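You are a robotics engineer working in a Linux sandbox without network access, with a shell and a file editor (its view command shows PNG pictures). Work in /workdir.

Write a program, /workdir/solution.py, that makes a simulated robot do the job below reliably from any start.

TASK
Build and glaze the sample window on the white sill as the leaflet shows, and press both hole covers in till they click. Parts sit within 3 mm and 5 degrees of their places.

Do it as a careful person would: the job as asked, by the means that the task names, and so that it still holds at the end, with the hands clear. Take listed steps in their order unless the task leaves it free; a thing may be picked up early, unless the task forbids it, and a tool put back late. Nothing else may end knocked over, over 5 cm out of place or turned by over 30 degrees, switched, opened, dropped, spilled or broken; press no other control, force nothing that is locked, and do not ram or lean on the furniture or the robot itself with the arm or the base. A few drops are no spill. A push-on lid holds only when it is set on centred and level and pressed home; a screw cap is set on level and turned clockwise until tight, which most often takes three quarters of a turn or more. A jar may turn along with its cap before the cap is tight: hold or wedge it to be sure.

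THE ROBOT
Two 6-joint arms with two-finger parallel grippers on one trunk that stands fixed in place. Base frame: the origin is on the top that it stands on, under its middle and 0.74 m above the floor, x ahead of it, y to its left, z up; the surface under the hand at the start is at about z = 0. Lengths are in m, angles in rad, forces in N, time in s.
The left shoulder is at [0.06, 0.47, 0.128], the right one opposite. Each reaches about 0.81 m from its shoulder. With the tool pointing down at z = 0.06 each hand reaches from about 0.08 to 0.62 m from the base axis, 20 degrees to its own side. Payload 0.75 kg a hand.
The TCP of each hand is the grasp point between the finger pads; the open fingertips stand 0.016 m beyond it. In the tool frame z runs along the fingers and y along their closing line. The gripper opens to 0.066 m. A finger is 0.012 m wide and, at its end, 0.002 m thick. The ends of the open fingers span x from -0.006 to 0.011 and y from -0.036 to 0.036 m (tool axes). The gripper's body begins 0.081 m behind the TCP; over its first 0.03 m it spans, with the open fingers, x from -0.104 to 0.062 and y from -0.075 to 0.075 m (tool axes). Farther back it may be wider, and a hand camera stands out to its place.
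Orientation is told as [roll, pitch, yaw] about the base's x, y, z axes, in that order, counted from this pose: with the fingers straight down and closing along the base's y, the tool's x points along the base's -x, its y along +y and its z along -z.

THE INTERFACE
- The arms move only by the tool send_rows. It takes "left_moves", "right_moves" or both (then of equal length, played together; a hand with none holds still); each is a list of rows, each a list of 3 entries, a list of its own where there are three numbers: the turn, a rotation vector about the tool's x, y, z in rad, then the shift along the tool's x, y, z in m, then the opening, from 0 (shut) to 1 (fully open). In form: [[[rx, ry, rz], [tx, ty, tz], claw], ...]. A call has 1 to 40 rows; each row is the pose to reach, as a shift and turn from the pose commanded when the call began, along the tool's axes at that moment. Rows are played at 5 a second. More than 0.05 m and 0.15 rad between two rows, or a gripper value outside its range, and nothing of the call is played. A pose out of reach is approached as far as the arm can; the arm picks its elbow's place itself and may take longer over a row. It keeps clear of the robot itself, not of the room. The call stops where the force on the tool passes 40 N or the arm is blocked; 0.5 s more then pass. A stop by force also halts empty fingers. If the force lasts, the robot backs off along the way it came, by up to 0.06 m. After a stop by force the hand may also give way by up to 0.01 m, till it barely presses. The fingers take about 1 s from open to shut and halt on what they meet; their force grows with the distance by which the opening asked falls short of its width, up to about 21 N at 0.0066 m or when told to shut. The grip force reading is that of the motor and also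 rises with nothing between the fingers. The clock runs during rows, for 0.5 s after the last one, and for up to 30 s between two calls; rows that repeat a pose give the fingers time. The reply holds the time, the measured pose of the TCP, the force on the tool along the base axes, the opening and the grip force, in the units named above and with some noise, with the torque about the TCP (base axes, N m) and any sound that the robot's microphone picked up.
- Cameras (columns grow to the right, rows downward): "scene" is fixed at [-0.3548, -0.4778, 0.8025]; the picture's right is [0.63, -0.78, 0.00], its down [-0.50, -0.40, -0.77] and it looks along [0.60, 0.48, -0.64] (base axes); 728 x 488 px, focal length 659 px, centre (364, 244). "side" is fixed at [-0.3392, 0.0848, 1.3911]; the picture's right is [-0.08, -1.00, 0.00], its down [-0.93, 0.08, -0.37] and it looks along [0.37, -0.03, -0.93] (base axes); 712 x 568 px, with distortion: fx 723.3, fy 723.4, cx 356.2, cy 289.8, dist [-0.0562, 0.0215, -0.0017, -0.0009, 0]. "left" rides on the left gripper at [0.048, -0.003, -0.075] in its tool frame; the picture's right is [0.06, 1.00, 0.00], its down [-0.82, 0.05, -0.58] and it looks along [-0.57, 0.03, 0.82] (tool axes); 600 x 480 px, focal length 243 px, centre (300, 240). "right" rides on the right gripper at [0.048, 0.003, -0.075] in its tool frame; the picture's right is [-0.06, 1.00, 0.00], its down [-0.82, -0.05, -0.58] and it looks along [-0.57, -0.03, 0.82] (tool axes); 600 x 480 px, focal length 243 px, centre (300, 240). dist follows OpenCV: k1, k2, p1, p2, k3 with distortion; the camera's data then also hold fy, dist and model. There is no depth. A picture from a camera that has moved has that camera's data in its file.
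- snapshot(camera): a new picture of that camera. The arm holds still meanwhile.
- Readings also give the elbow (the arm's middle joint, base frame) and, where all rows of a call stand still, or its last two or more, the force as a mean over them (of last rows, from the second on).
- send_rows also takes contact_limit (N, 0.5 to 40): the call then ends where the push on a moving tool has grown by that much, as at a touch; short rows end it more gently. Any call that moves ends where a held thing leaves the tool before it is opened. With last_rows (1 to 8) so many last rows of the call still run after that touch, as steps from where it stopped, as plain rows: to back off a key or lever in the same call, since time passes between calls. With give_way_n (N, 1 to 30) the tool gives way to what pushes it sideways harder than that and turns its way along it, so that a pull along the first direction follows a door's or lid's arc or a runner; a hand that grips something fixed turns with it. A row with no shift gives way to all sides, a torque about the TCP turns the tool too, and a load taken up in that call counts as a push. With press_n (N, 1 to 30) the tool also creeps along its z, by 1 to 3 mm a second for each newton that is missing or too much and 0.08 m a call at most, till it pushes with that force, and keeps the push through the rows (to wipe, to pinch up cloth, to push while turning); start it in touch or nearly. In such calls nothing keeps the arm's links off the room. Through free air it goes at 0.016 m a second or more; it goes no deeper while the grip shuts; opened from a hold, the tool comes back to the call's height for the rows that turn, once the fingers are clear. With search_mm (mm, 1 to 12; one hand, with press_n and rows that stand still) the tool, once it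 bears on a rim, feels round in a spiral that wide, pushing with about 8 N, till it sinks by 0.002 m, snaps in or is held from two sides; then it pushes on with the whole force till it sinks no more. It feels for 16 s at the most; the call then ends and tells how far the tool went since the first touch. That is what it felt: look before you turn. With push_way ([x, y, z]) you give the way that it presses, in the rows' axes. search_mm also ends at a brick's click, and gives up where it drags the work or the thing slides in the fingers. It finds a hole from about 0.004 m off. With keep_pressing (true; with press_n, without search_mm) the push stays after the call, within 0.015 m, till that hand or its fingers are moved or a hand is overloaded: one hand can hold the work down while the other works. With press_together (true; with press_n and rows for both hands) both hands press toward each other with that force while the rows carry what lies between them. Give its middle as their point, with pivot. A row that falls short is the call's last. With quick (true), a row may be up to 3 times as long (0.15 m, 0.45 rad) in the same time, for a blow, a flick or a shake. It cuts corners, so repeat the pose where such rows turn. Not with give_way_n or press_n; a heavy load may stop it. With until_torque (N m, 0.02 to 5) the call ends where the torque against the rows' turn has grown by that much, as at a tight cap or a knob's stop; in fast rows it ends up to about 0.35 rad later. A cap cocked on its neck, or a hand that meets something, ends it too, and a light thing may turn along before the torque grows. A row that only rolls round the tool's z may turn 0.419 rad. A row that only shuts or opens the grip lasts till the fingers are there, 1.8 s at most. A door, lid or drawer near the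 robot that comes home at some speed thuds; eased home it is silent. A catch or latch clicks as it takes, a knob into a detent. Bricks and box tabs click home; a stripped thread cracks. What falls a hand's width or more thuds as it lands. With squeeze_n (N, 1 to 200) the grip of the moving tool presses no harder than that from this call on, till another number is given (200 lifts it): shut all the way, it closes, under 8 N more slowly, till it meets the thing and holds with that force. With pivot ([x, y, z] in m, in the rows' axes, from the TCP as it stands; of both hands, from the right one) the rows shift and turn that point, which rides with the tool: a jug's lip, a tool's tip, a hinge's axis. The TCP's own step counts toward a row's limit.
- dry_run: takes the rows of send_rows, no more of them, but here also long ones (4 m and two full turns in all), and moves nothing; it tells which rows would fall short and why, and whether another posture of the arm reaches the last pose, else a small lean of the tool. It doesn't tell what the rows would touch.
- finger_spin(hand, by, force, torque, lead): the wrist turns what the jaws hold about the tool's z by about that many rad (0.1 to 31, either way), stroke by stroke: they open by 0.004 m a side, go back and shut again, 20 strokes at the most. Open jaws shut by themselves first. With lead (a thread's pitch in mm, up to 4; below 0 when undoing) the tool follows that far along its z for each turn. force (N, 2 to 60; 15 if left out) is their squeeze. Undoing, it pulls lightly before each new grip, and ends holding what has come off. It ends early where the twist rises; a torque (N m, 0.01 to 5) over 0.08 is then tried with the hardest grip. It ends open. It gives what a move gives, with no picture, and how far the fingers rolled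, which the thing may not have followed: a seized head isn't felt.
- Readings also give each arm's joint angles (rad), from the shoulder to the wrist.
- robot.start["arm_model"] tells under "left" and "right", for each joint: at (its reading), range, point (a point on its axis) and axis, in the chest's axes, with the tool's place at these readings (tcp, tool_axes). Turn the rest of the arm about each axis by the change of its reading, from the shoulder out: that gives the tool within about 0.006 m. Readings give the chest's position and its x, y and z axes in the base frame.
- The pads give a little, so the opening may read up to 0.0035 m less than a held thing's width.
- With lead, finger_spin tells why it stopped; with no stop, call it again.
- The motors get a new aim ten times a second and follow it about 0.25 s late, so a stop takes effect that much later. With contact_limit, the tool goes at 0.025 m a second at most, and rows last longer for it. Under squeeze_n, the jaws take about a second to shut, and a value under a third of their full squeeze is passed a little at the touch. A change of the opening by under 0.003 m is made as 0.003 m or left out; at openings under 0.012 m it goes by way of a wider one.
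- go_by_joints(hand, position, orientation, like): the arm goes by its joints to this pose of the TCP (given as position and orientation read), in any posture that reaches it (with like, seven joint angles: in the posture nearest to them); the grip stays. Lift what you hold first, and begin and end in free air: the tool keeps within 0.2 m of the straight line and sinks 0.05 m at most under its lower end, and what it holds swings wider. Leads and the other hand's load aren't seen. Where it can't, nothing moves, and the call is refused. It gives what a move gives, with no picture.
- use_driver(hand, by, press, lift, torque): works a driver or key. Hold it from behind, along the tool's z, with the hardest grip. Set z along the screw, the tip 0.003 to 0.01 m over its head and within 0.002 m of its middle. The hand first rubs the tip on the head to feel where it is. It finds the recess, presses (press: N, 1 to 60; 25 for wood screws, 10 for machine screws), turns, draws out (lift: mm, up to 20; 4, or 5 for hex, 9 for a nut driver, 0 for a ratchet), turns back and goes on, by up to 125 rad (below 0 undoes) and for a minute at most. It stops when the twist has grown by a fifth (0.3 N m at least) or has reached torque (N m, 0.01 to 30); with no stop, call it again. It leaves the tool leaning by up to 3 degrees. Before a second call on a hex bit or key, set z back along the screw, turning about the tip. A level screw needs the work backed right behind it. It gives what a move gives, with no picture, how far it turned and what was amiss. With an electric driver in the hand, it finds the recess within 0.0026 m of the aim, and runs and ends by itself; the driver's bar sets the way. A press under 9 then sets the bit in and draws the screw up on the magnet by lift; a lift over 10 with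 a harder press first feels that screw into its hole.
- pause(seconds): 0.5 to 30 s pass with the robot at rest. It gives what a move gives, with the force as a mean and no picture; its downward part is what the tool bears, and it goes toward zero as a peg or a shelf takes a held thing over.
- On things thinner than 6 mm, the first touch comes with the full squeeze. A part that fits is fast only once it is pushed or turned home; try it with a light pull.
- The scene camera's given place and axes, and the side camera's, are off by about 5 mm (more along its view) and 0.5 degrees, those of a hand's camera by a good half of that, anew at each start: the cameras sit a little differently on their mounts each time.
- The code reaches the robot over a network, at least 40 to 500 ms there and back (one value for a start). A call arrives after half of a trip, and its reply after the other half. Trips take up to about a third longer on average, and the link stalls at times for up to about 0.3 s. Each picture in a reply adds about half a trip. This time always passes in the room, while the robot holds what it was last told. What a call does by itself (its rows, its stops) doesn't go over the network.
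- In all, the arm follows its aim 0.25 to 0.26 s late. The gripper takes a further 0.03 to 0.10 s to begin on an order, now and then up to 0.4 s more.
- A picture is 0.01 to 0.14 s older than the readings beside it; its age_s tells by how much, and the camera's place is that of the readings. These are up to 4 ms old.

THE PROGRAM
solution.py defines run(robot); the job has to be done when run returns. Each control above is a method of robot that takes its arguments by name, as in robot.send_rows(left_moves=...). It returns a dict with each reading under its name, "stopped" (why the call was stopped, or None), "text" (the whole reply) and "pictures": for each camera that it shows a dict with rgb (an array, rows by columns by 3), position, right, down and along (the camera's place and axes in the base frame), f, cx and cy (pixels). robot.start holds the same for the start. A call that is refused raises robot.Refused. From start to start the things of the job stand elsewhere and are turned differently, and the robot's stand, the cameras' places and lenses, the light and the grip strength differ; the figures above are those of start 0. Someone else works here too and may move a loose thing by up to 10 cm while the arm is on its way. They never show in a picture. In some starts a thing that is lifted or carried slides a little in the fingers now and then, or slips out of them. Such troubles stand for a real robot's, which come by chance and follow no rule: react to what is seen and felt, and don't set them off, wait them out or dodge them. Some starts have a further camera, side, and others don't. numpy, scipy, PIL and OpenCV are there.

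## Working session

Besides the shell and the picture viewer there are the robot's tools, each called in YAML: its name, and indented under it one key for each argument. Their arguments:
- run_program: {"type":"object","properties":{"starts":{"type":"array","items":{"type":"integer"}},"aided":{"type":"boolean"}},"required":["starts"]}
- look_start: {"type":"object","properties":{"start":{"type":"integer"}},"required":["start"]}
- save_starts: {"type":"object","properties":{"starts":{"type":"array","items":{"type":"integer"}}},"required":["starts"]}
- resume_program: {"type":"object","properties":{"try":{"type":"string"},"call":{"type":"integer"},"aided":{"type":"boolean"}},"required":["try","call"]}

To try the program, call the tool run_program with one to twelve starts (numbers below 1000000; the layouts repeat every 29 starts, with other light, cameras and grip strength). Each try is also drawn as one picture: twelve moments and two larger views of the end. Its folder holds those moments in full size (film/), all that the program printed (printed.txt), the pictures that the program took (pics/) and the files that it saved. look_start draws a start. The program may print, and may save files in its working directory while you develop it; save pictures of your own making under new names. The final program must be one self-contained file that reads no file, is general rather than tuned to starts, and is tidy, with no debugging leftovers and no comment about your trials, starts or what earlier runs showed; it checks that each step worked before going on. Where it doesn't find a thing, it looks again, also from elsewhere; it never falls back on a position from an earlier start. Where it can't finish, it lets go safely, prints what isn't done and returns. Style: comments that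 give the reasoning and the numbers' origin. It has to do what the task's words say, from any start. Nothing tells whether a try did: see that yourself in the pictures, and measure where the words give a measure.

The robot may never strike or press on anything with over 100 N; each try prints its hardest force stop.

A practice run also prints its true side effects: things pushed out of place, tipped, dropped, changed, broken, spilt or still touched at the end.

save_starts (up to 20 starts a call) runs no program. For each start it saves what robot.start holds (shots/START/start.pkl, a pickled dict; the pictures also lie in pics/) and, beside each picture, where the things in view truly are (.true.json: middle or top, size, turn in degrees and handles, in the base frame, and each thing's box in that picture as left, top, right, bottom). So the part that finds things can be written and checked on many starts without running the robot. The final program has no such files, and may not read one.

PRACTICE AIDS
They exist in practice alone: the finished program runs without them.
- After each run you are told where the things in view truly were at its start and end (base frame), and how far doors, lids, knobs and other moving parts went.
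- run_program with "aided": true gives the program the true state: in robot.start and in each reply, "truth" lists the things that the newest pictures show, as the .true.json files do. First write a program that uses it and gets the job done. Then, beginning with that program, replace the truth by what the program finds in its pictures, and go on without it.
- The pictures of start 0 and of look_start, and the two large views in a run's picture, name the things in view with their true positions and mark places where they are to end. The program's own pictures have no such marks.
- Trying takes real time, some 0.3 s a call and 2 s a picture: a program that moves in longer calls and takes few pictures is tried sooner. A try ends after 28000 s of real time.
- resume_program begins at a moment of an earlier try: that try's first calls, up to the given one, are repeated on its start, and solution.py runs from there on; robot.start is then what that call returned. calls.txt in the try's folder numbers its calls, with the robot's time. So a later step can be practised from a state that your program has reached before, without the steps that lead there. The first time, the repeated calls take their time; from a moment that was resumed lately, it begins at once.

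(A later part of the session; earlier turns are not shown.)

```bash
cd /workdir && cat src/80_plan.py src/85_places.py src/40_arm.py
```

```text
# ---------------------------------------------------------------------------
# Choosing how to carry a part
# ---------------------------------------------------------------------------

PAD = np.array([3.5, 0, 10]) * MM       # the middle of the pads' contact, in the tool frame
BACK_OFF = 0.045        # a grasp is begun and ended this far back along the fingers
SPARE = 0.014           # how much wider than a part the fingers open
X, Y, Z = np.eye(3)
SLIDE = np.stack(grid((-33, 28), (-78, -39, 0, 39, 78), (-108, -73)), 1) * MM


class Grasps:
    """The ways to hold a shape: tool poses in its frame, with their widths and costs.

    A family is a closing line, the width along it, and places (mm) for the pads with a cost
    each. The hand may come from any side round the closing line, either way round."""

    def __init__(self, shape, *families):
        rows = []
        for line, width, places in families:
            first = np.cross(line, Z) if abs(line[2]) < 0.5 else X
            for angle, sign, (*place, cost) in itertools.product(np.arange(0, 360, 7.5) * DEG, (-1, 1), places):
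                ahead = np.cos(angle) * first + np.sin(angle) * np.cross(line, first)
                tool = np.eye(4)
                tool[:3, :3] = np.stack([np.cross(sign * line, ahead), sign * line, ahead], 1)
                tool[:3, 3] = np.array(place) * MM - tool[:3, :3] @ PAD
                rows.append((tool, width * MM, cost))
        tools, widths, costs = map(np.array, zip(*rows))
        local = apply(inverse(tools), shape.skin)
        local[..., 1] = np.abs(local[..., 1])
        keep = box_distance(local, BODY_BOXES) > 0.003
        self.tools, self.widths, self.costs = tools[keep], widths[keep], costs[keep]


def post_grasps(shape):
    """Across the flat sides; over the grooves' lips only if the post lies on a flat side."""
    middle, width = shape.middle[0] / MM, (shape.high[0] - shape.low[0]) / MM
    return Grasps(shape, (Y, 36, [(0, 0, 66, 0), (0, 0, 86, 1), (0, 0, 52, 1)]),
                  (X, width, [(middle, y, z, 2) for y in (-9, 9) for z in (52, 84)]))


GRASPS = {
    SPIGOT: Grasps(SPIGOT, (X, 16, [(0, y, z, 0.1 * abs(y)) for y in (-6, 0, 6) for z in (16, 30)]),
                   (Y, 28, [(x, 0, z, 0.25 * abs(x)) for x in (-4, 0, 4) for z in (16, 30)])),
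    BLOCK: Grasps(BLOCK, (X, 26, [(0, y, z, cost) for y in (-5.5, 5.5) for z, cost in ((13, 0), (6, 1))]),
                  (Y, 22, [(0, 0, 5, 2), (-7, 0, 10, 2), (7, 0, 10, 2), (0, 0, 12, 2)])),
    STILE: post_grasps(STILE), MULLION: post_grasps(MULLION),
    RAIL: Grasps(RAIL, (Y, 36, [(0, 0, 23.5, 0)]), (Z, 37, [(0, 0, 18.5, 3)])),
    COVER: Grasps(COVER, (X, 21, [(0, 0, 14, 0), (0, 0, 12, 0.5)]), (X, 12.2, [(0, 0, 3, 3)])),
}
for pane in PANES:
    GRASPS[pane] = Grasps(pane, (Y, 5.5, [(x, 0, z, 0.02 * abs(x) + cost) for x in (-14, 0, 14)
                                          for z, cost in ((62, 0), (84, 1))]))


def symmetries(shape):
    """The turns that leave a part the same, as far as they give the hand new ways to take it."""
    angles = {STILE: [0], COVER: range(0, 180, 15)}.get(shape, [0, 180])
    turns = turn(2, np.array(angles) * DEG)
    if shape is SPIGOT:
        turns = np.vstack([turns, shift(z=shape.high[2]) @ turn(0, np.pi) @ turns])
    return turns


class Stop:
    """Poses where a part could be taken or left, and what each grasp would cost there.

    rise is how far it has to go straight up to be free. costs[arm, pose, grasp] holds what
    reach and tilt tell at once; exact() adds the costly check against the things around."""

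    def __init__(self, room, thing, grasps, poses, rise, spare=SPARE, wanted=None, failed=()):
        self.room, self.grasps, self.poses, self.rise, self.spare = room, grasps, np.array(poses), rise, spare
        self.points = room.obstacles(thing)
        self.known = {}
        self.costs = np.full((2, len(self.poses), len(self.grasps.tools)), np.inf, np.float32)
        upright = self.poses[:, 2, :3] @ -self.grasps.tools[:, :3, 2].T
        for a, arm in enumerate(room.arms):
            i, k = np.nonzero((upright > np.cos(70 * DEG)) & (True if wanted is None else wanted[a]))
            tools = self.poses[i] @ self.grasps.tools[k]
            joints = arm.solve(self.way(tools))
            ok = in_range(joints).all(0)
            ok[ok] = hand_height(tools[ok], 0.03) > 1.5 * MM
            # The robot keeps the fingers' slide about 0.1 m off the arm's own upright axis.
            from_foot = norm(apply(tools, SLIDE)[..., :2] - arm.shoulder[:2]).min(-1)
            ok &= from_foot > 0.085
            # A nearly straight elbow and a joint near its stop both follow small steps poorly.
            tilt = np.arccos(np.minimum(upright[i, k], 1))
            cost = (tilt ** 2 + 3 * tilt ** 4 + 2 * np.maximum(0.85 - joints[..., 2].min(0), 0)
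                    + 2 * np.maximum(0.25 - np.minimum(joints - JOINT_LOW, JOINT_HIGH - joints).min((0, 2)), 0)
                    + ramp(from_foot, 0.115, 0.085))
            for tool in [tool for by, tool in failed if by is arm]:
                cost += 2 * ramp((tools[:, :3, :3] * tool[:3, :3]).sum((1, 2)), 2.7, 3)      # within 30 degrees
            self.costs[a, i[ok], k[ok]] = cost[ok]
        self.rough = self.costs.min(1)

    def way(self, tools):
        return np.array([tools, tools @ shift(z=-BACK_OFF), shift(z=self.rise) @ tools])

    def exact(self, a, i, k):
        if (a, i, k) not in self.known:
            arm, ends = self.room.arms[a], self.way(self.poses[i] @ self.grasps.tools[k])
            tools = np.vstack([ends, (ends[0] + ends[1:]) / 2])
            room = self.room.clearance(arm, arm.solve(tools), self.points, self.grasps.widths[k] + self.spare)
            crowding = ramp(room, 0.02, 0).sum() * 0.3
            free = room.min() > -0.5 * MM
            inward = arm.shoulder[:2] - ends[0, :2, 3]
            if free and norm(inward) < 0.21:
                # Near its own foot the robot has a say. The aim leads the hand by some millimetres.
                free = arm.allowed(shift(*(inward / norm(inward) * 3 * MM), -3 * MM) @ ends[0])
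            self.known[a, i, k] = self.costs[a, i, k] + crowding if free else np.inf
        return self.known[a, i, k]

    def best(self, a, k):
        """The pose that suits this arm and grasp best, and its exact cost."""
        index, cost = cheapest(self.costs[a, :, k], lambda i: self.exact(a, i, k), 12)
        return (self.poses[index[0]] if index else None), cost

    def usable(self, count, also=0.0):
        """For each arm and grasp, the exact cost at its best pose; only the count cheapest
        of each arm are worked out, and the others read infinite."""
        out = np.full(self.rough.shape, np.inf)
        for a, rough in enumerate(self.rough + self.grasps.costs + also):
            for k in np.argsort(rough)[:min(np.isfinite(rough).sum(), 12 * count)]:
                out[a, k] = self.best(a, k)[1] + self.grasps.costs[k]
                if np.isfinite(out[a]).sum() >= count:
                    break
        return out


def cheapest(rough, exact, patience):
    """The index with the least exact cost, trying them by their rough cost, which is never more."""
    best, least = None, np.inf
    for flat in np.argsort(rough, axis=None)[:patience]:
        index = np.unravel_index(flat, rough.shape)
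        if rough[index] >= least:
            break
        cost = exact(*index)
        if cost < least:
            best, least = index, cost
    return best, least


def free_poses(room, thing, rest):
    """Poses on the table with room all round, where both arms can get, and what their crowding costs."""
    spots = grid(np.arange(0.09, 0.5, 0.03), np.arange(-0.36, 0.361, 0.03), np.arange(0, 360, 30) * DEG)
    poses = flat_pose(*spots) @ rest
    outline = apply(poses, box_skin(np.stack([thing.shape.low, thing.shape.high], 1), 0.05))
    points = room.obstacles(thing)
    gaps = cKDTree(points[points[:, 2] < 0.2, :2]).query(outline[..., :2])[0].min(1)
    return poses[gaps > 0.02], 1.5 * ramp(gaps[gaps > 0.02], 0.07, 0.02)


def resting_place(room, arm):
    """Where the hand can set down what it holds, the way it holds it now; None if nowhere.
    Fingers that reach below the part have to let it go a little above the table."""
    thing, a = arm.holding, room.arms.index(arm)
    grasp = types.SimpleNamespace(tools=inverse(thing.in_hand)[None], widths=[arm.gap])
    for rest, lift in itertools.product(RESTS[thing.shape], (0, 0.004, 0.009)):
        poses, crowded = free_poses(room, thing, shift(z=lift) @ rest)
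        table = Stop(room, thing, grasp, poses, 0.015)
        extra = crowded + 3 * norm(poses[:, :2, 3] - arm.pose()[:2, 3])
        best, _ = cheapest(table.costs[a, :, 0] + extra, lambda i: table.exact(a, i, 0) + extra[i], 80)
        if best:
            return poses[best[0]]
    return None


class Carry:
    """One arm takes the part, seen as standing at start, with grasp and leaves it at pose.
    place is set if that is its seat."""

    def __init__(self, planner, a, k, pose, cost, place=None):
        self.thing, self.arm = planner.thing, planner.room.arms[a]
        self.grasp, self.width = planner.grasps.tools[k], planner.grasps.widths[k]
        self.start, self.rise = planner.start.best(a, k)[0], planner.start.rise
        self.pose, self.cost, self.place = pose, cost, place


class Planner:
    """The next carry that brings a part nearer to its place."""

    def __init__(self, room, thing, place, seat):
        self.room, self.thing, self.place = room, thing, place
        self.grasps = GRASPS[thing.shape]
        rise = 0.035 if thing.shape in PANES else 0.015
        if norm(thing.middle() - apply(seat, thing.shape.middle)) < 0.03:
            rise = place.entry + 0.01       # it already sits in its place, but badly
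        self.start = Stop(room, thing, self.grasps, thing.pose @ symmetries(thing.shape), rise, failed=thing.failed)
        seats = seat @ symmetries(COVER) if thing.shape is COVER else [seat]
        self.goal = Stop(room, thing, self.grasps, seats, place.entry + 0.01, place.spare)

    def direct(self):
        start, goal, own = self.start, self.goal, self.grasps.costs
        best, cost = cheapest(start.rough + goal.rough + own,
                              lambda a, k: start.best(a, k)[1] + goal.best(a, k)[1] + own[k], 250)
        return best and Carry(self, *best, goal.best(*best)[0], cost, self.place)

    def by_the_table(self, rest, onward=True):
        """Set the part down on that rest; if onward, where the same or the other hand can then
        take it as its place needs."""
        poses, crowded = free_poses(self.room, self.thing, rest)
        tilts = np.arccos(np.clip(rest[2, :3] @ -self.grasps.tools[:, :3, 2].T, -1, 1))
        legs = [stop.usable(count, 3 * tilts ** 4) for stop, count in ((self.start, 14), (self.goal, 8))[:1 + onward]]
        table = Stop(self.room, self.thing, self.grasps, poses, 0.015, wanted=np.isfinite(legs).any(0))
        rough = [table.costs + leg[:, None] for leg in legs]

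        def leg(n, i):
            return cheapest(rough[n][:, i], lambda a, k: table.exact(a, i, k) + legs[n][a, k], 6)

        best, cost = cheapest(sum(costs.min((0, 2), initial=np.inf) for costs in rough) + crowded,
                              lambda i: sum(leg(n, i)[1] for n in range(len(legs))) + crowded[i], 80)
        # Each further carry takes time and may drop the part.
        return best and Carry(self, *leg(0, best[0])[0], poses[best[0]], cost + (1.5 if onward else 10))

    def choose(self):
        """None if there is no way."""
        shape, carries = self.thing.shape, [self.direct()]
        # A pane stands on the bare table only as long as nothing touches it, so that is a last resort.
        if not carries[0] or (carries[0].cost > 2.2 and shape not in PANES):
            carries.append(self.by_the_table(RESTS[shape][0]))
        for rest in RESTS[shape]:
            if not any(carries) and rest[2, 2] > self.start.poses[:, 2, 2].max() + 0.3:
                carries.append(self.by_the_table(rest, onward=False))
        return min(filter(None, carries), key=lambda carry: carry.cost, default=None)


# ---------------------------------------------------------------------------
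# The window, as the leaflet shows it
# ---------------------------------------------------------------------------

class Place:
    """Where a part belongs, in the sill's frame (mm).

    entry: how far over its seat it first meets what takes it. spare: how much wider than the
    part the fingers may open there."""

    def __init__(self, name, shape, y, z, yaw, entry, spare=12):
        self.name, self.shape, self.entry, self.spare = name, shape, entry * MM, spare * MM
        self.pose = shift(0, y * MM, z * MM) @ turn(2, yaw * DEG)
        self.watched = shape in (*PANES, RAIL)
        self.thing = None       # the part, once it is seated
        self.clicks_before = 0  # how many clicks had been heard when it was brought
        self.done = False


def window():
    """The places in the leaflet's order. Left is the robot's left, toward +y."""
    posts = {'left': SOCKET_Y, 'middle': 0, 'right': -SOCKET_Y}
    block_z = SILL_TOP - RECESS_DEPTH
    rail_z = SILL_TOP + POST_HEIGHT - RAIL_SHOULDER
    places = [Place(f'{side} spigot', SPIGOT, y, SILL_TOP - SOCKET_DEPTH, 90, SOCKET_DEPTH)
              for side, y in posts.items()]
    places += [Place(f'setting block {n + 1}', BLOCK, y, block_z, 90, RECESS_DEPTH, spare=3.5)
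               for n, y in enumerate(reversed(RECESS_Y))]
    places += [Place(f'{side} stile', STILE, posts[side], SILL_TOP, yaw, 46 - SOCKET_DEPTH)
               for side, yaw in (('left', -90), ('right', 90))]
    places.append(Place('mullion', MULLION, 0, SILL_TOP, 90, 46 - SOCKET_DEPTH))
    pane_z = block_z + 7.7
    places += [Place(shape.name, shape, y / 2, pane_z, 90, SILL_TOP + POST_HEIGHT - pane_z)
               for shape, y in ((GREEN_PANE, SOCKET_Y), (BLUE_PANE, -SOCKET_Y))]
    places.append(Place('head rail', RAIL, 0, rail_z, 90, RAIL_SHOULDER))
    # Till it is pressed, a cover rests on its catch, 2 mm short of home.
    places += [Place(f'{side} hole cover', COVER, posts[side], rail_z + RAIL_TOP - COVER_STEM + 2, 0, COVER_STEM - 2)
               for side in ('left', 'right')]
    return places


# ---------------------------------------------------------------------------
# The arms
# ---------------------------------------------------------------------------

FULL_GAP = 0.066
# The hand cameras' nominal places in the tool frame, as the start pictures give them.
MOUNTS = {'left': from_twist([0.0476, -0.0028, -0.0755, -0.4901, -0.4616, 1.4592]),
          'right': from_twist([0.0476, 0.0028, -0.0755, -0.4691, -0.4981, 1.5740])}


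class Link:
    """The robot, with its newest readings."""

    def __init__(self, robot):
        self.robot, self.readings = robot, robot.start
        self.clicks = 0     # how many have been heard so far

    def call(self, name, **arguments):
        try:
            reply = getattr(self.robot, name)(**arguments)
        except self.robot.Refused as refusal:
            raise Trouble(f'{name} was refused: {refusal}') from refusal
        if 'left_position' in reply:
            self.readings = reply
        self.clicks += bool(re.search('snap|click', str(reply.get('heard'))))
        return reply


class Arm:
    """One arm. Poses and joints are true ones unless they are called read or aim: the true
    joints are the read ones plus offsets, which calibration finds."""

    def __init__(self, link, side):
        self.link, self.side = link, side
        start = link.robot.start
        self.shoulder = np.add(start['chest position'], start['arm_model'][side]['point'][1]).round(3)
        self.offsets = np.zeros(6)
        self.mount = MOUNTS[side]
        # A picture's camera place differs from the tool's reading by a fixed shift.
        seen = given_pose(start['pictures'][side]) @ inverse(MOUNTS[side])
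        self.camera_bias = shift(*(self.read_pose() - seen)[:3, 3])
        self.start_afresh()
        self.opening = FULL_GAP
        self.holding = None

    def start_afresh(self):
        """At the start and after a stop, the robot aims at where the hand is read."""
        self.aim = self.read_joints()
        self.lag = np.zeros(6)      # by how much the joints would rest behind the aim without friction
        self.doubt = 10.0           # the variance of lag, in units of one move's scatter

    def reading(self, name):
        return self.link.readings[f'{self.side}_{name}']

    @property
    def gap(self):
        return self.reading('finger_gap')

    def read_pose(self):
        pose = shift(*self.reading('position'))
        pose[:3, :3] = Rotation.from_euler('xyz', self.reading('orientation')).as_matrix()
        return pose @ TOOL_DOWN

    def read_joints(self):
        q = solve_joints(self.shoulder, self.read_pose())
        if np.isnan(q).any():       # fully stretched: the coarser joint readings will do
            q = np.array(self.reading('joint angles'))[[0, 1, 3, 4, 5, 6]]
            q = q * ([-1, 1, 1, -1, 1, -1] if self.side == 'left' else 1)
        return q

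    def joints_for_camera(self, camera):
        q = solve_joints(self.shoulder, self.camera_bias @ camera @ inverse(MOUNTS[self.side]))
        return self.read_joints() if np.isnan(q).any() else q

    def joints(self):
        return self.read_joints() + self.offsets

    def pose(self):
        return forward(self.shoulder, self.joints())

    def solve(self, tool):
        return solve_joints(self.shoulder, tool)

    def look(self):
        return View(self.link.call('snapshot', camera=self.side)['pictures'][self.side], self)

    def dead_band(self):
        """How far each joint's aim must lead it before friction lets it move (rad), measured with
        small steps in free air. The shoulder's friction grows with its load, so with the reach."""
        reach = norm((apply(self.pose(), [0, 0, -HAND_LENGTH]) - self.shoulder)[:2])
        return np.array([2.6, max(30 * reach, 6.0), 7.0, 3.0, 3.6, 2.7]) * 1e-3

    def rows(self, aims):
        poses = inverse(forward(self.shoulder, self.aim)) @ forward(self.shoulder, aims)
        claw = float(np.clip(self.opening / FULL_GAP, 0, 1))
        return [[twist[3:].tolist(), twist[:3].tolist(), claw] for twist in to_twist(poses)]

    def play(self, aims, free=True, **options):
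        """Send rows of aimed joints; tells why the robot stopped, if it did.

        A move that ends free of touch tells the lag. Each move also scatters by about 0.6 mm,
        which must not be chased, so the lag is averaged over the moves in one posture."""
        for first in range(0, len(aims), 40):
            part = np.array(aims[first:first + 40])
            expected = before = self.read_joints()
            reply = self.link.call('send_rows', **{f'{self.side}_moves': self.rows(part)}, **options)
            if reply['stopped'] or 'out of reach' in reply['text']:
                self.start_afresh()
                return reply['stopped'] or 'out of reach'
            self.aim, band = part[-1], self.dead_band()
            for rest in part - self.lag:
                expected = np.clip(expected, rest - band, rest + band)
            self.doubt += 0.2 + (norm(expected - before) / 0.15) ** 2
            if free:
                self.lag = self.lag + (expected - self.read_joints()) * self.doubt / (self.doubt + 1)
                self.doubt /= self.doubt + 1
        return None

    def allowed(self, goal):
        """Whether the robot, which keeps its own distance from its body, would go down to this pose."""
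        over = self.solve(shift(z=np.array([0.2, 0.1, 0])) @ goal) - self.offsets
        if np.isnan(over).any():
            return False
        aims = np.vstack([np.linspace(self.aim, over[0], 14)[1:], over[1:]])
        reply = self.link.call('dry_run', **{f'{self.side}_moves': self.rows(aims)})
        short = re.search(r'fall short: row ([\d, ]+)', reply['text'])
        return not short or str(len(aims)) not in re.findall(r'\d+', short.group(1))

    def follow(self, path, speed=0.03):
        """Move through these joints with at most speed metres a row, easing in and out."""
        path = np.vstack([self.aim, np.asarray(path) - self.offsets + self.lag])
        fine = np.vstack([np.linspace(a, b, 8, endpoint=False) for a, b in zip(path, path[1:])] + [path[-1]])
        poses = forward(self.shoulder, fine)
        steps = to_twist(inverse(poses[:-1]) @ poses[1:])
        # A row may turn 0.15 rad; 0.12 leaves room for the bends between the fine steps.
        rows = np.maximum.reduce([norm(steps[:, :3]) / speed, norm(steps[:, 3:]) / 0.12,
                                  np.abs(np.diff(fine, axis=0)).max(1) / 0.12]) + 1e-6
        along = np.r_[0, np.cumsum(rows)]
        for count in range(1, 400):
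            pace = np.minimum(np.minimum(np.arange(1, count + 1), np.arange(count, 0, -1)) / 2.5, 1)
            if pace.sum() >= along[-1]:
                break
        marks = np.cumsum(pace) / pace.sum() * along[-1]
        return self.play(np.stack([np.interp(marks, along, fine[:, j]) for j in range(6)], 1))

    def grip(self, opening):
        """Take the strain off the joints, so that the hand stays put, then move the fingers."""
        self.play([self.read_joints() + self.lag], free=False)
        self.opening = float(np.clip(opening, 0, FULL_GAP))
        self.play([self.aim], free=False)

    def glide(self, goal, pace=0.012, **options):
        """Straight to goal from where the hand has got to, with each joint's lag and dead band
        made up for."""
        pose, q = self.pose(), self.joints()
        twist = to_twist(inverse(pose) @ goal)
        count = int(max(norm(twist[:3]) / pace, norm(twist[3:]) / 0.06)) + 1
        steps = self.solve(pose @ from_twist(np.linspace(0, twist, count + 1)[1:])) - q
        if np.isnan(steps).any() or np.abs(np.diff(steps, axis=0, prepend=0)).max() > 0.4:
            return 'out of reach'
        push = self.dead_band() * np.clip(steps / 0.002, -1, 1)
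        return self.play(self.read_joints() + self.lag + steps + push, **options)

    def stir(self, goal, radius):
        """Sink slowly onto goal while circling. Joints that keep moving don't stick, so a chamfer
        can guide what is held under a light push."""
        share = np.arange(1, 41) / 40
        circle = radius * ramp(share, 1, 0.8) * np.exp(2j * np.pi * 6 * share)
        height = (self.pose() - goal)[2, 3] * ramp(share, 0.8, 0)
        steps = self.solve(shift(circle.real, circle.imag, height) @ goal) - self.joints()
        if np.isnan(steps).any() or np.abs(steps).max() > 0.4:
            return 'out of reach'
        push = self.dead_band() * np.clip(np.diff(steps, axis=0, prepend=0) / 0.0008, -1, 1)
        return self.play(self.read_joints() + self.lag + steps + push, free=False)
```

```bash
cd /workdir && cat q2.py && cat q1.py && cat spy.py && cat sm.sh sp.sh && cat y2.py
```

```text
import dev,full,glob,collections
from full import *
R=collections.defaultdict(list)
for f in sorted(glob.glob('/tmp/q1_*')):
    for n,view,cam,shape,pose,bl in dev.restore(f,None,full):
        if pose[2,2]<.9: continue
        S=[(view,cam)]; own=resting_fit(shape,pose,S,2*MM,(3,2),bl); mid=shift(*apply(pose,shape.middle)); g={}
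        for sh in ([STILE,MULLION] if shape in(STILE,MULLION) else [shape]):
            for q in range(QUARTERS.get(sh,4)):
                if sh is shape and q==0: continue
                st=mid@turn(2,yaw_of(pose)+q*np.pi/2)@shift(*-sh.middle)
                g[sh.name[:3]+str(q)]=max(resting_fit(sh,st@shift(x*MM),S,4*MM,(9,6,4,3,2),bl).gain for x in((0,) if sh is shape else(-4.35,4.35)))/own.gain
        k=max(g,key=g.get); R[shape.name].append('%.2f%s'%(g[k],k))
        if g[k]>.85: print(f[-12:],n,shape.name,'merit %.2f'%own.merit,{a:round(b,2) for a,b in g.items()})
for k,v in R.items(): print(k,len(v),sorted(v)[::-1][:10])
# collect the close views before each take
import sys,dev,full,pickle,types
from full import *
for run in sys.argv[1:]:
    robot=dev.Replay('/workdir/runs/'+run); job=Job(robot); D=[]; old=Hands.see_loose
    def see(s,view,thing,slack):
        old(s,view,thing,slack)
        if slack>5*MM and thing.shape in(SPIGOT,BLOCK,STILE,MULLION): D.append((robot.n,view,view.pose,thing.shape,thing.pose,s.opaque(thing)))
    Hands.see_loose=see
    try: job.run()
    except dev.End as e: print(e)
    Hands.see_loose=old; dev.save(D,'/tmp/q1_%s.pkl'%run,full); print(run,len(D),flush=True)
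# development prints and overlays, patched in from outside
import dev, full, numpy as np, cv2, time, sys
from full import *
S=np.array([1e3]*3+[1/DEG]*3); G={'pics':True,'quiet':0}
def f1(v): return '['+' '.join('%.1f'%x for x in v)+']'
def P(*a): print(*a,file=G['f'],flush=True)
def wrap(cls,name):
    old=getattr(cls,name)
    def deco(f): setattr(cls,name,lambda *a,**k:f(old,*a,**k))
    return deco
def install(robot,job):
    G['robot']=robot; G['job']=job; G['f']=open('spy.txt','w'); G['t0']=time.time()
    N=lambda:G['robot'].n
    @wrap(Arm,'glide')
    def _(old,s,goal,*a,**k):
        point=s.holding.in_hand[:3,3] if s.holding else PAD; z=apply(s.pose(),point)[2]; r=old(s,goal,*a,**k)
        P('  %d %s dz %.1f miss %s rot %s Fz %.0f %s %s'%(N(),s.side[0],(apply(goal,point)[2]-z)*1e3,f1((apply(s.pose(),point)-apply(goal,point))*1e3),f1(to_twist(s.pose()@inverse(goal))[3:]/DEG),s.reading('contact_force')[2],sound(s),r or '')); return r
    @wrap(Arm,'stir')
    def _(old,s,goal,*a,**k):
        point=s.holding.in_hand[:3,3]; r=old(s,goal,*a,**k)
        P('  %d %s stir miss %s Fz %.0f %s %s'%(N(),s.side[0],f1((apply(s.pose(),point)-apply(goal,point))*1e3),s.reading('contact_force')[2],sound(s),r or '')); return r
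    @wrap(Insertion,'draw_back')
    def _(old,s): P(N(),'RETRY',s.place.name,f1(s.miss()*S)); return old(s)
    @wrap(Room,'intrusion')
    def _(old,s,*a):
        r=old(s,*a)
        if r>0: P(N(),'INTRUSION %.1f'%(r*1e3))
        return r
    @wrap(Arm,'follow')
    def _(old,s,path,*a,**k):
        r=old(s,path,*a,**k); P('  %d %s to %s %s %s'%(N(),s.side[0],(s.pose()[:3,3]*1e3).round(),sound(s),r or '')); return r
    @wrap(Arm,'grip')
    def _(old,s,*a,**k):
        p=apply(s.pose(),PAD); r=old(s,*a,**k); P('  %d grip %.1f -> %.1f moved %s %s'%(N(),s.opening*1e3,s.gap*1e3,f1((apply(s.pose(),PAD)-p)*1e3),sound(s))); return r
    @wrap(Arm,'look')
    def _(old,s):
        v=old(s); v.n=N(); return v
    @wrap(full,'fit_edges')
    def _(old,shape,pose,sights,frame,*a,**k):
        r=old(shape,pose,sights,frame,*a,**k)
        if not G['quiet']:
            d=G.setdefault('fits',{}); key=shape.name+(str(sights[0][0].n) if shape.name=='window' else '')
            if key not in d or r.merit>d[key][0].merit: d[key]=(r,shape,pose,sights,frame,a[2] if len(a)>2 else ())
        return r
    def flush(tag,extra=''):
        ims={}; out=[]
        for r,shape,pose,sights,frame,bl in G.pop('fits',{}).values():
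            out.append('%s %.2f/%.0f %s'%(shape.name[:6],r.support,r.found,f1((to_twist(inverse(frame)@r.pose@inverse(pose)@frame)*S)[:3 if shape.name=='window' else 6])))
            for v,c in sights:
                if hasattr(v,'n') and G['pics']: ims[v.n]=dev.draw(vars(full),v,c,shape,r.pose,ims.get(v.n),sc=2,blockers=bl,col=(0,255,255) if shape.name=='window' else (255,0,255))
        for n,im in ims.items(): cv2.imwrite('o%03d.jpg'%n,im,[1,80])
        P('  %d %s'%(N(),tag),' '.join(out),extra)
    for name in('see_loose','check_seated'):
        @wrap(Hands,name)
        def _(old,s,*a,name=name,**k):
            G.pop('fits',0)
            try: return old(s,*a,**k)
            finally: flush(name[-6:])
    @wrap(Hands,'see_held')
    def _(old,s,arm,near=None,*a,**k):
        G.pop('fits',0); x=''; before=arm.holding.in_hand
        try:
            r=old(s,arm,near,*a,**k); x='slid %s'%f1((to_twist(shift(*-PAD)@arm.holding.in_hand@inverse(before)@shift(*PAD))*S)[[0,2,4]])
            if near is not None and G.get('seat') is not None: x+=' AT '+f1(offset(r@arm.pose()@arm.holding.in_hand,G['seat'])*S)+true_at(arm.holding)
            return r
        finally: flush('held',x)
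    @wrap(Hands,'seat')
    def _(old,s,arm,seat,place): G['seat']=seat; return old(s,arm,seat,place)
    for cls,name in((Survey,'search'),(Survey,'refit_leaflet'),(Calibration,'see_sill')):
        @wrap(cls,name)
        def _(old,s,*a,name=name,**k):
            G['quiet']+=1; was=[t for t in job.room.things if t.pose is None]; t0=time.time()
            try: r=old(s,*a,**k)
            finally: G['quiet']-=1
            if name=='search': P(N(),'search %d views %.0fs:'%(len(a[0]),time.time()-t0),'; '.join('%s %s'%(t.shape.name[:7],'MISSING' if t.pose is None else '%s up%.1f'%((t.middle()*1e3).round().astype(int),t.pose[2,2])) for t in was))
            if name=='see_sill' and not r: P(N(),'sill not seen')
            return r
    @wrap(Finder,'find_fallen')
    def _(old,s,t):
        G['quiet']+=1; t0=time.time(); was=t.pose
        try: old(s,t)
        finally: G['quiet']-=1
        P(N(),'fallen %.0fs'%(time.time()-t0),'same' if t.pose is was else '%s tilt %.0f'%((t.middle()*1e3).round(),np.arccos(t.pose[2,2])/DEG)); tell(t.shape,True)
    @wrap(Job,'plan')
    def _(old,s,place):
        t0=time.time(); c=old(s,place); tl=lambda p:np.sign(c.grasp[2,0])*np.arccos(-(p@c.grasp)[2,2].clip(-1,1))/DEG
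        P(N(),'PLAN',place.name,c.arm.side,'from',(c.thing.middle()*1e3).round(),'tilt %.0f/%.0f w %.0f pad %s cost %.1f'%(tl(c.start),tl(c.pose),c.width*1e3,f1(apply(c.grasp,PAD)*1e3),c.cost),'direct' if c.place else (c.pose[:2,3]*1e3).round(),'(%.0fs, t=%.0f)'%(time.time()-t0,time.time()-G['t0'])); return c
    @wrap(Job,'step')
    def _(old,s,place):
        if G.get('save',1): dev.save(s,'s%03d.pkl'%N(),full)
        try: return old(s,place)
        except Trouble as e: P(N(),'TROUBLE',e); tell(place.shape,True); raise
        except Exception as e:
            import traceback; P(N(),'TROUBLE!',repr(e),'' if isinstance(e,Hopeless) else traceback.format_exc()); raise
        finally:
            if place.thing: tell(place.shape,False,place)
def sound(arm):
    r=arm.link.readings; return 'heard=%s'%r['heard'] if r.get('heard') else ''
def tell(shape,all_,place=None):
    for t in G['robot'].truth or []:
        if getattr(full,dev.NAMES.get(t['name'],'STAND')) is shape and ((t['tilt']>1 if all_ else norm(t['centre']-place.thing.middle())<.02)):
            P('  truth',t['centre'],'yaw',t['yaw'],'tilt',t['tilt'],t['foot_top_z'])

def true_at(thing):
    T=G['robot'].truth
    if not T: return ''
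    job=G['job']; seat=apply(G['seat'],thing.shape.middle); c=[t for t in T if getattr(full,dev.NAMES.get(t['name'],'STAND')) is thing.shape]
    for t in T:
        if t['name']=='frame spigot' and abs(t['centre'][2]-.043)<.0011:
            for pl in job.places[:3]:
                d=t['centre']-apply(job.survey.jig.pose@pl.pose,SPIGOT.middle)
                if norm(d)<.015: G.setdefault('bias',{})[pl.name]=d*[1,1,0]
    if not c: return ''
    now=apply(job.room.arms[job.room.arms[1].holding is thing].pose()@thing.in_hand,thing.shape.middle); t=min(c,key=lambda t:norm(t['centre']-now))
    b=np.mean(list(G['bias'].values()),0) if G.get('bias') else 0
    return ' TRUE %s t%d'%(((t['centre']-seat-b)*1e3).round().astype(int),t['tilt'])
#!/bin/bash
# summary of runs: troubles and the end
for d in /workdir/runs/$(printf %03d $1)_start*; do echo "== $(basename $d) $(grep -c PLAN $d/spy.txt) plans, $(grep PLAN $d/spy.txt | tail -1 | grep -o 't=[0-9]*')"; grep -E "TROUBLE|RETRY|MISSING|stopped|thud|not seen|out of reach" $d/spy.txt | cut -c1-${2:-200} | head -${3:-8}; done
#!/bin/bash
# sp.sh RUN START FROM TO [width]
awk -v a=$3 -v b=$4 '{ if ($1+0>0) n=$1+0 } n>=a && n<=b' /workdir/runs/$(printf %03d $1)_start$2/spy.txt | sed -E 's/window ([0-9.]+)\/[0-9]+ /w\1/g; s/; the commanded.*//; s/ rot \[[^]]*\]//' | cut -c1-${5:-200}
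# practice driver: opens the fingers once over the window or on the way, to exercise the recovery
import spy,dev,full,sys,os,json,numpy as np
from full import *
PLAN=json.load(open('/workdir/drops.json'))
def run(robot):
    start=os.path.basename(os.getcwd())
    robot=dev.Logged(robot,limit=1800,seconds=3000); job=full.Job(robot)
    spy.install(robot,job)
    rng=np.random.default_rng(int(abs(robot.start['left_position'][0]*1e5+robot.start['right_position'][1]*1e4))+PLAN['seed'])
    names=[p.name for p in job.places if any(k in p.name for k in PLAN['kinds'])]
    drops=set(rng.choice(names,PLAN['count'],replace=False))
    old=Hands.seat
    def seat(s,arm,pose,place):
        if place.name in drops:
            drops.discard(place.name)
            goal=shift(*rng.uniform(-1,1,2)*PLAN['aside'])@s.over(arm,pose,place.entry+rng.uniform(.03,.06))
            try: s.room.travel(arm,arm.solve(goal))
            except Trouble: return old(s,arm,pose,place)
            spy.P(robot.n,'LET FALL',place.name); arm.grip(FULL_GAP); arm.grip(0); raise Trouble('let fall')
        return old(s,arm,pose,place)
    Hands.seat=seat
    try: job.run()
    finally: sys.stdout.flush()
```

```bash
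cd /workdir && cat src/50_room.py
```

```text
# ---------------------------------------------------------------------------
# What stands where, and how the hands get past it
# ---------------------------------------------------------------------------

# Boxes round the hand in the tool frame, from its outline as the other hand's camera sees it.
# For a finger, y counts outward from its pad.
FINGER_BOXES = np.array([box(-3, 9.5, 0, 2.5, 12, 16.5), box(-6, 11, 0, 4.5, 6, 12), box(-9, 13, 0, 8, 0, 6),
                         box(-13, 15, 0, 13, -12, 0), box(-19, 19, 1, 19, -25, -12),
                         box(-29, 28, 3, 27, -73, -25)]) * MM
# The fingers' slide, the lump on its back, the camera and the wrist, each with 3 mm to spare.
BODY_BOXES = np.array([box(-33, 28, 0, 78, -108, -73), box(-110, -33, 0, 26, -142, -92),
                       box(28, 65, 0, 13, -97, -70), box(-45, 42, 0, 45, -230, -108)]) * MM
TRAVEL_FLOOR = 0.125        # over the tallest loose part, which someone may have moved unseen
WIDE_BERTH = 0.018          # three times what a fast hand strays from its path
SLANTS = [np.zeros(2)] + [drift * np.array([np.cos(a), np.sin(a)])
                          for drift in (0.3, 0.7) for a in np.arange(8) * np.pi / 4]
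SIGHT = np.array([-0.21, 0, 0.978])     # from the camera, the middle of what the fingers leave free


def densely(vias, step):
    """Joint angles along the way through vias, at most step apart."""
    return np.vstack([np.linspace(a, b, int(np.abs(b - a).max() / step) + 2) for a, b in zip(vias, vias[1:])])


def hand_boxes(gap):
    """The half of the hand at y > 0; the other half mirrors it."""
    return np.vstack([FINGER_BOXES + np.array([0, gap / 2, 0])[:, None], BODY_BOXES])


def box_corners(boxes):
    return np.array([corner for b in boxes for corner in itertools.product(*b)])


def box_distance(points, boxes):
    """For stacks of points (.. x n x 3): the least distance to the boxes, below 0 inside."""
    least = np.full(points.shape[:-2], np.inf)
    if points.shape[-2]:
        for bounds in boxes:
            out = np.abs(points - bounds.mean(1)) - (bounds[:, 1] - bounds[:, 0]) / 2
            least = np.minimum(least, (norm(np.maximum(out, 0)) + np.minimum(out.max(-1), 0)).min(-1))
    return least


def near_points(points, centres, radius):
    """Those points that lie within the box round the centres, widened by radius."""
    centres = centres.reshape(-1, 3)
    return points[((points > centres.min(0) - radius) & (points < centres.max(0) + radius)).all(1)]


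def hand_clearance(tools, gap, points):
    """For a stack of tool poses: how far the hand is from the points."""
    out = np.empty(len(tools))
    for first in range(0, len(tools), 8):
        some = tools[first:first + 8]
        local = apply(inverse(some), near_points(points, apply(some, [-0.015, 0, -0.11]), 0.17))
        local[..., 1] = np.abs(local[..., 1])
        out[first:first + 8] = box_distance(local, hand_boxes(gap))
    return out


def hand_corners(tools, gap):
    corners = box_corners(hand_boxes(gap))
    return apply(tools, np.vstack([corners, corners * [1, -1, 1]]))


def hand_height(tools, gap):
    return hand_corners(tools, gap)[..., 2].min(-1)


def part_clearance(shape, poses, points):
    """For a stack of a part's poses: how far it is from the points."""
    points = near_points(points, apply(poses, shape.corners), 0.04)
    return box_distance(apply(inverse(poses), points), shape.bulk)


class Thing:
    """A shape at a pose (None while it is not known)."""

    def __init__(self, shape, pose=None, fixed=False):
        self.shape, self.pose, self.fixed = shape, pose, fixed
        self.in_hand = None     # its pose in the tool's frame, while it is held
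        self.grasp = None       # the planned tool pose in its own frame
        self.clearness = 0.0    # the share of its edges that the last close pictures showed
        self.last_seen = None   # where to look for it, once it is lost
        self.failed = []        # the arms and tool poses with which taking it went wrong

    def middle(self):
        return apply(self.pose, self.shape.middle)

    def lose(self):
        if self.pose is not None:
            self.last_seen, self.pose = self.middle(), None


class Room:
    def __init__(self, robot):
        self.link = Link(robot)
        self.arms = [Arm(self.link, 'left'), Arm(self.link, 'right')]
        self.things = [Thing(STAND, np.eye(4), fixed=True)]

    def other(self, arm):
        return self.arms[arm is self.arms[0]]

    def blockers(self, *but):
        return [(t.shape, t.pose) for t in self.things
                if t.pose is not None and t.in_hand is None and t not in but]

    def obstacles(self, *but):
        return np.vstack([apply(pose, shape.skin) for shape, pose in self.blockers(*but)])

    def is_free(self, shape, pose):
        """Whether a part could be there without sticking in something known."""
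        middles = [apply(at, other.middle) for other, at in self.blockers()]
        return part_clearance(shape, pose[None], np.vstack([self.obstacles(), middles]))[0] > -4 * MM

    def intrusion(self, tool, gap):
        """How deep the hand's corners would stick in something known."""
        corners = hand_corners(tool, gap)
        return -min(box_distance(apply(inverse(pose), corners), shape.bulk) for shape, pose in self.blockers())

    def hand(self, arm):
        """A hand as something that blocks the view."""
        half = hand_boxes(arm.gap)
        boxes = np.vstack([half, np.sort(half * np.array([1, -1, 1])[:, None])]) / MM
        return Shape('hand', [], boxes, [], boxes, spacing=1), arm.pose()

    def arm_points(self, arm):
        """Points on an arm's hand, on what it holds and on its forearm."""
        elbow, _, tool = arm_frames(arm.shoulder, arm.joints())
        half = np.vstack([box_skin(b, 0.025) for b in hand_boxes(arm.gap)])
        forearm = box_skin(np.array(box(-40, 40, -40, 40, -40, 300)) * MM, 0.03)
        points = [apply(tool, half), apply(tool, half * [1, -1, 1]),
                  apply(elbow @ turn(1, arm.joints()[2]), forearm)]
        if arm.holding:
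            points.append(apply(tool @ arm.holding.in_hand, arm.holding.shape.skin))
        return np.vstack(points)

    def lowest(self, arm, tools):
        """The height of the lowest corner of the hand and of what it holds."""
        height = hand_height(tools, arm.opening)
        if arm.holding:
            held = apply(tools @ arm.holding.in_hand, arm.holding.shape.corners)
            height = np.minimum(height, held[..., 2].min(-1))
        return height

    def from_walls(self, elbows, tools):
        """Walls stand behind the table and to its right, well beyond the outermost thing on it."""
        places = np.array([pose[:2, 3] for _, pose in self.blockers()])
        back, right = max(0.72, places[:, 0].max() + 0.13), min(-0.61, places[:, 1].min() - 0.13)
        # The upper arm's top swings out backward when the hand is drawn in.
        corners = np.concatenate([hand_corners(tools, FULL_GAP), apply(elbows, [[-0.065, 0, 0]])], -2)
        return np.minimum(back - corners[..., 0].max(-1), corners[..., 1].min(-1) - right)

    def clearance(self, arm, joints, points, gap=None):
        """For a stack of joint angles: the least room round the hand, its load and the forearm.
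        With a gap, for the bare hand opened that far, and leaving the table aside."""
        elbows, wrists, tools = arm_frames(arm.shoulder, joints)
        if gap is None:
            room = np.minimum(hand_clearance(tools, max(arm.gap, arm.opening), points), self.lowest(arm, tools))
        else:
            room = hand_clearance(tools, gap, points)
        room = np.minimum(room, self.from_walls(elbows, tools))
        tall = points[points[:, 2] > min(wrists[:, 2, 3].min(), elbows[:, 2, 3].min()) - 0.07][::3]
        tall = tall[norm(tall[:, :2] - arm.shoulder[:2]) > 0.21]     # not the arm's own foot
        forearm = np.array([box(-35, 35, -35, 35, -300, 0)]) * MM
        room = np.minimum(room, box_distance(apply(inverse(wrists), tall), forearm))
        if arm.holding and gap is None:
            room = np.minimum(room, part_clearance(arm.holding.shape, tools @ arm.holding.in_hand, points))
        return room

    def leeway(self, arm, vias, points):
        """The least room along a way, apart from where it only widens from a tight end."""
        path = densely(vias, 0.04)
        gone = np.r_[0, np.cumsum(np.abs(np.diff(path, axis=0)).max(1))]
        room = self.clearance(arm, path, points)
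        widening = np.minimum(room[0] + 0.04 * gone, room[-1] + 0.04 * (gone[-1] - gone)) - 0.004
        return room[room < widening].min(initial=1.0)

    def rise(self, arm, q, floor, slant):
        """Joints that take the hand up, and aside by slant for each metre up, till nothing of it
        is under floor. Where the arm is too short for that, it draws in toward its shoulder."""
        tool, path = forward(arm.shoulder, q), [q]
        climb_by = floor - self.lowest(arm, tool)
        for up in np.linspace(0, climb_by, int(max(climb_by, 0) / 0.025 + 1.9))[1:]:
            raised = shift(*slant * up, up) @ tool
            wrist = apply(raised, [0, 0, -HAND_LENGTH]) - arm.shoulder
            spare = np.sqrt(max(0.588 ** 2 - wrist[2] ** 2, 0.01)) / norm(wrist[:2])
            q = arm.solve(shift(*(wrist[:2] * min(spare - 1, 0))) @ raised)
            if not np.isnan(q).any():
                path.append(np.clip(q, JOINT_LOW, JOINT_HIGH))
        return path

    def way_up(self, arm, q, floor, points):
        """The steepest way up to floor that is clear."""
        ways = (self.rise(arm, q, floor, slant) for slant in SLANTS)
        return best_of(ways, lambda way: self.leeway(arm, way + way[::-1], points), WIDE_BERTH)[0]

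    def routes(self, arm, start, goal, points):
        """Ways from start to goal, the shorter ones first."""
        ends = forward(arm.shoulder, np.array([start, goal]))
        if norm(ends[0, :2, 3] - ends[1, :2, 3]) < 0.09 or self.lowest(arm, ends).min() > TRAVEL_FLOOR:
            yield [start, goal]
        climbs = []
        for floor in TRAVEL_FLOOR + np.array([0.005, 0.04, 0.075, 0.11, 0.16]):
            climbs.append((self.way_up(arm, start, floor, points), self.way_up(arm, goal, floor, points)[::-1]))
            yield climbs[-1][0] + climbs[-1][1]
        for (up, down), share in itertools.product(climbs, (None, 0, 1)):
            # By way of a posture 0.35 m out and high over everything; the tool rolls before,
            # on or after that stretch.
            a, b = up[-1].copy(), down[0].copy()
            a[1:5] = b[1:5] = [-0.15, 1.35, 0, 1.94]
            if share is not None:
                a[5] = b[5] = a[5] * share + b[5] * (1 - share)
            yield up + [a, b] + down

    def route(self, arm, goal):
        """The first route that keeps a wide berth, else the widest; None if all are too tight."""
        if np.isnan(goal).any():
            return None
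        points = np.vstack([self.obstacles(), self.arm_points(self.other(arm))])
        vias, room = best_of(self.routes(arm, arm.joints(), goal, points),
                             lambda way: self.leeway(arm, way, points), WIDE_BERTH)
        return vias if room > 4 * MM else None

    def travel(self, arm, goal, route=None):
        """Take the hand to these joint angles."""
        route = route or self.route(arm, goal)
        if route is None:
            raise Trouble(f'no free way for the {arm.side} hand')
        stopped = arm.follow(route[1:])
        if stopped and re.search('force|blocked', stopped):
            # The way it came is the only one known to be free.
            path = densely(route, 0.03)
            at = norm(path - arm.joints()).argmin()
            arm.follow(path[max(at - 8, 0):at + 1][::-1])
        if stopped and (stopped != 'out of reach' or np.abs(arm.joints() - goal).max() > 0.05):
            raise Trouble(stopped)

    def park(self, arm):
        """Out of the other arm's way, high over its own side of the table."""
        side = np.sign(arm.shoulder[1])
        goal = arm.solve(shift(0.34, side * 0.45, 0.29) @ TOOL_DOWN)
        if np.abs(arm.joints() - goal)[:3].max() > 0.1:
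            self.travel(arm, goal)

    def viewpoints(self, arm, target, distance, attitudes, cost, blockers, points):
        """Joint angles from which the camera sees target, with the tool in one of the
        attitudes, the cheapest first. points are what the arm has to keep off."""
        tools = attitudes.copy()
        tools[:, :3, 3] = target - tools[:, :3, :3] @ (arm.mount[:3, 3] + distance * SIGHT)
        joints = arm.solve(tools)
        cost = (cost + 2 * np.maximum(0.7 - joints[:, 2], 0) + 2 * np.maximum(-0.4 - joints[:, 1], 0)
                + 0.05 * np.abs(joints - arm.joints()).sum(1))
        for i in sorted(np.flatnonzero(in_range(joints)), key=lambda k: cost[k]):
            eye = apply(tools[i], arm.mount[:3, 3])
            if (not blocked(target[None], eye, blockers)[0]
                    and self.clearance(arm, joints[i:i + 1], points)[0] > 0.022):
                yield joints[i]

    def go_to_any(self, arm, goals):
        """Tells whether the hand got to one of the first few of these joint angles."""
        for q in itertools.islice(goals, 4):
            route = self.route(arm, q)
            if route:
                try:
                    self.travel(arm, q, route)
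                    return True
                except Trouble as trouble:
                    print(f'The {arm.side} hand did not get to its viewpoint: {trouble}')
                    return False
        return False

    def look_at(self, arm, target, distance, floor=0.0, yaw=None, pitch=0.0, but=()):
        """A picture of target from above, or None if the hand can't get there. The hand leans
        away from its shoulder, or toward it, as far as it must to reach."""
        target = np.asarray(target, float)
        out = (target - arm.shoulder)[:2] / norm((target - arm.shoulder)[:2])
        yaws, leans = grid(np.arange(-180, 180, 15) * DEG, np.arange(-30, 61, 10) * DEG)
        attitudes = (from_twist(np.outer(leans, [0, 0, 0, out[1], -out[0], 0]))
                     @ turn(2, yaws) @ turn(1, pitch) @ TOOL_DOWN)
        cost = 1.5 * np.abs(leans) + (0 if yaw is None else np.abs((yaws - yaw + np.pi) % (2 * np.pi) - np.pi))
        points = np.vstack([self.obstacles(), self.arm_points(self.other(arm))])
        goals = self.viewpoints(arm, target, distance, attitudes, cost, self.blockers(*but), points)
        high = (q for q in goals if self.lowest(arm, forward(arm.shoulder, q)) > floor)
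        return arm.look() if self.go_to_any(arm, high) else None

    def watch(self, worker, target, part, tools):
        """Put the other hand's camera where it sees target from a long part's side, as squarely
        as it can, and clear of the worker, whose tool is to take these poses."""
        arm = self.other(worker)
        aside, side, leans, rolls = grid(np.arange(-60, 61, 15) * DEG, np.array([-90, 90]) * DEG,
                                         np.array([40, 55, 70]) * DEG, np.arange(0, 360, 30) * DEG)
        attitudes = turn(2, yaw_of(part) + side + aside) @ turn(1, -leans) @ turn(2, rolls) @ TOOL_DOWN
        cost = 1.5 * aside ** 2 + 0.5 * (70 * DEG - leans) + 0.3 * np.abs(np.sin(rolls))
        busy = self.arm_points(worker)
        points = np.vstack([self.obstacles(), busy, *apply(tools @ inverse(worker.pose()), busy)])
        return any(self.go_to_any(arm, self.viewpoints(arm, target, distance, attitudes, cost,
                                                       [self.hand(worker)], points))
                   for distance in (0.22, 0.28))
```

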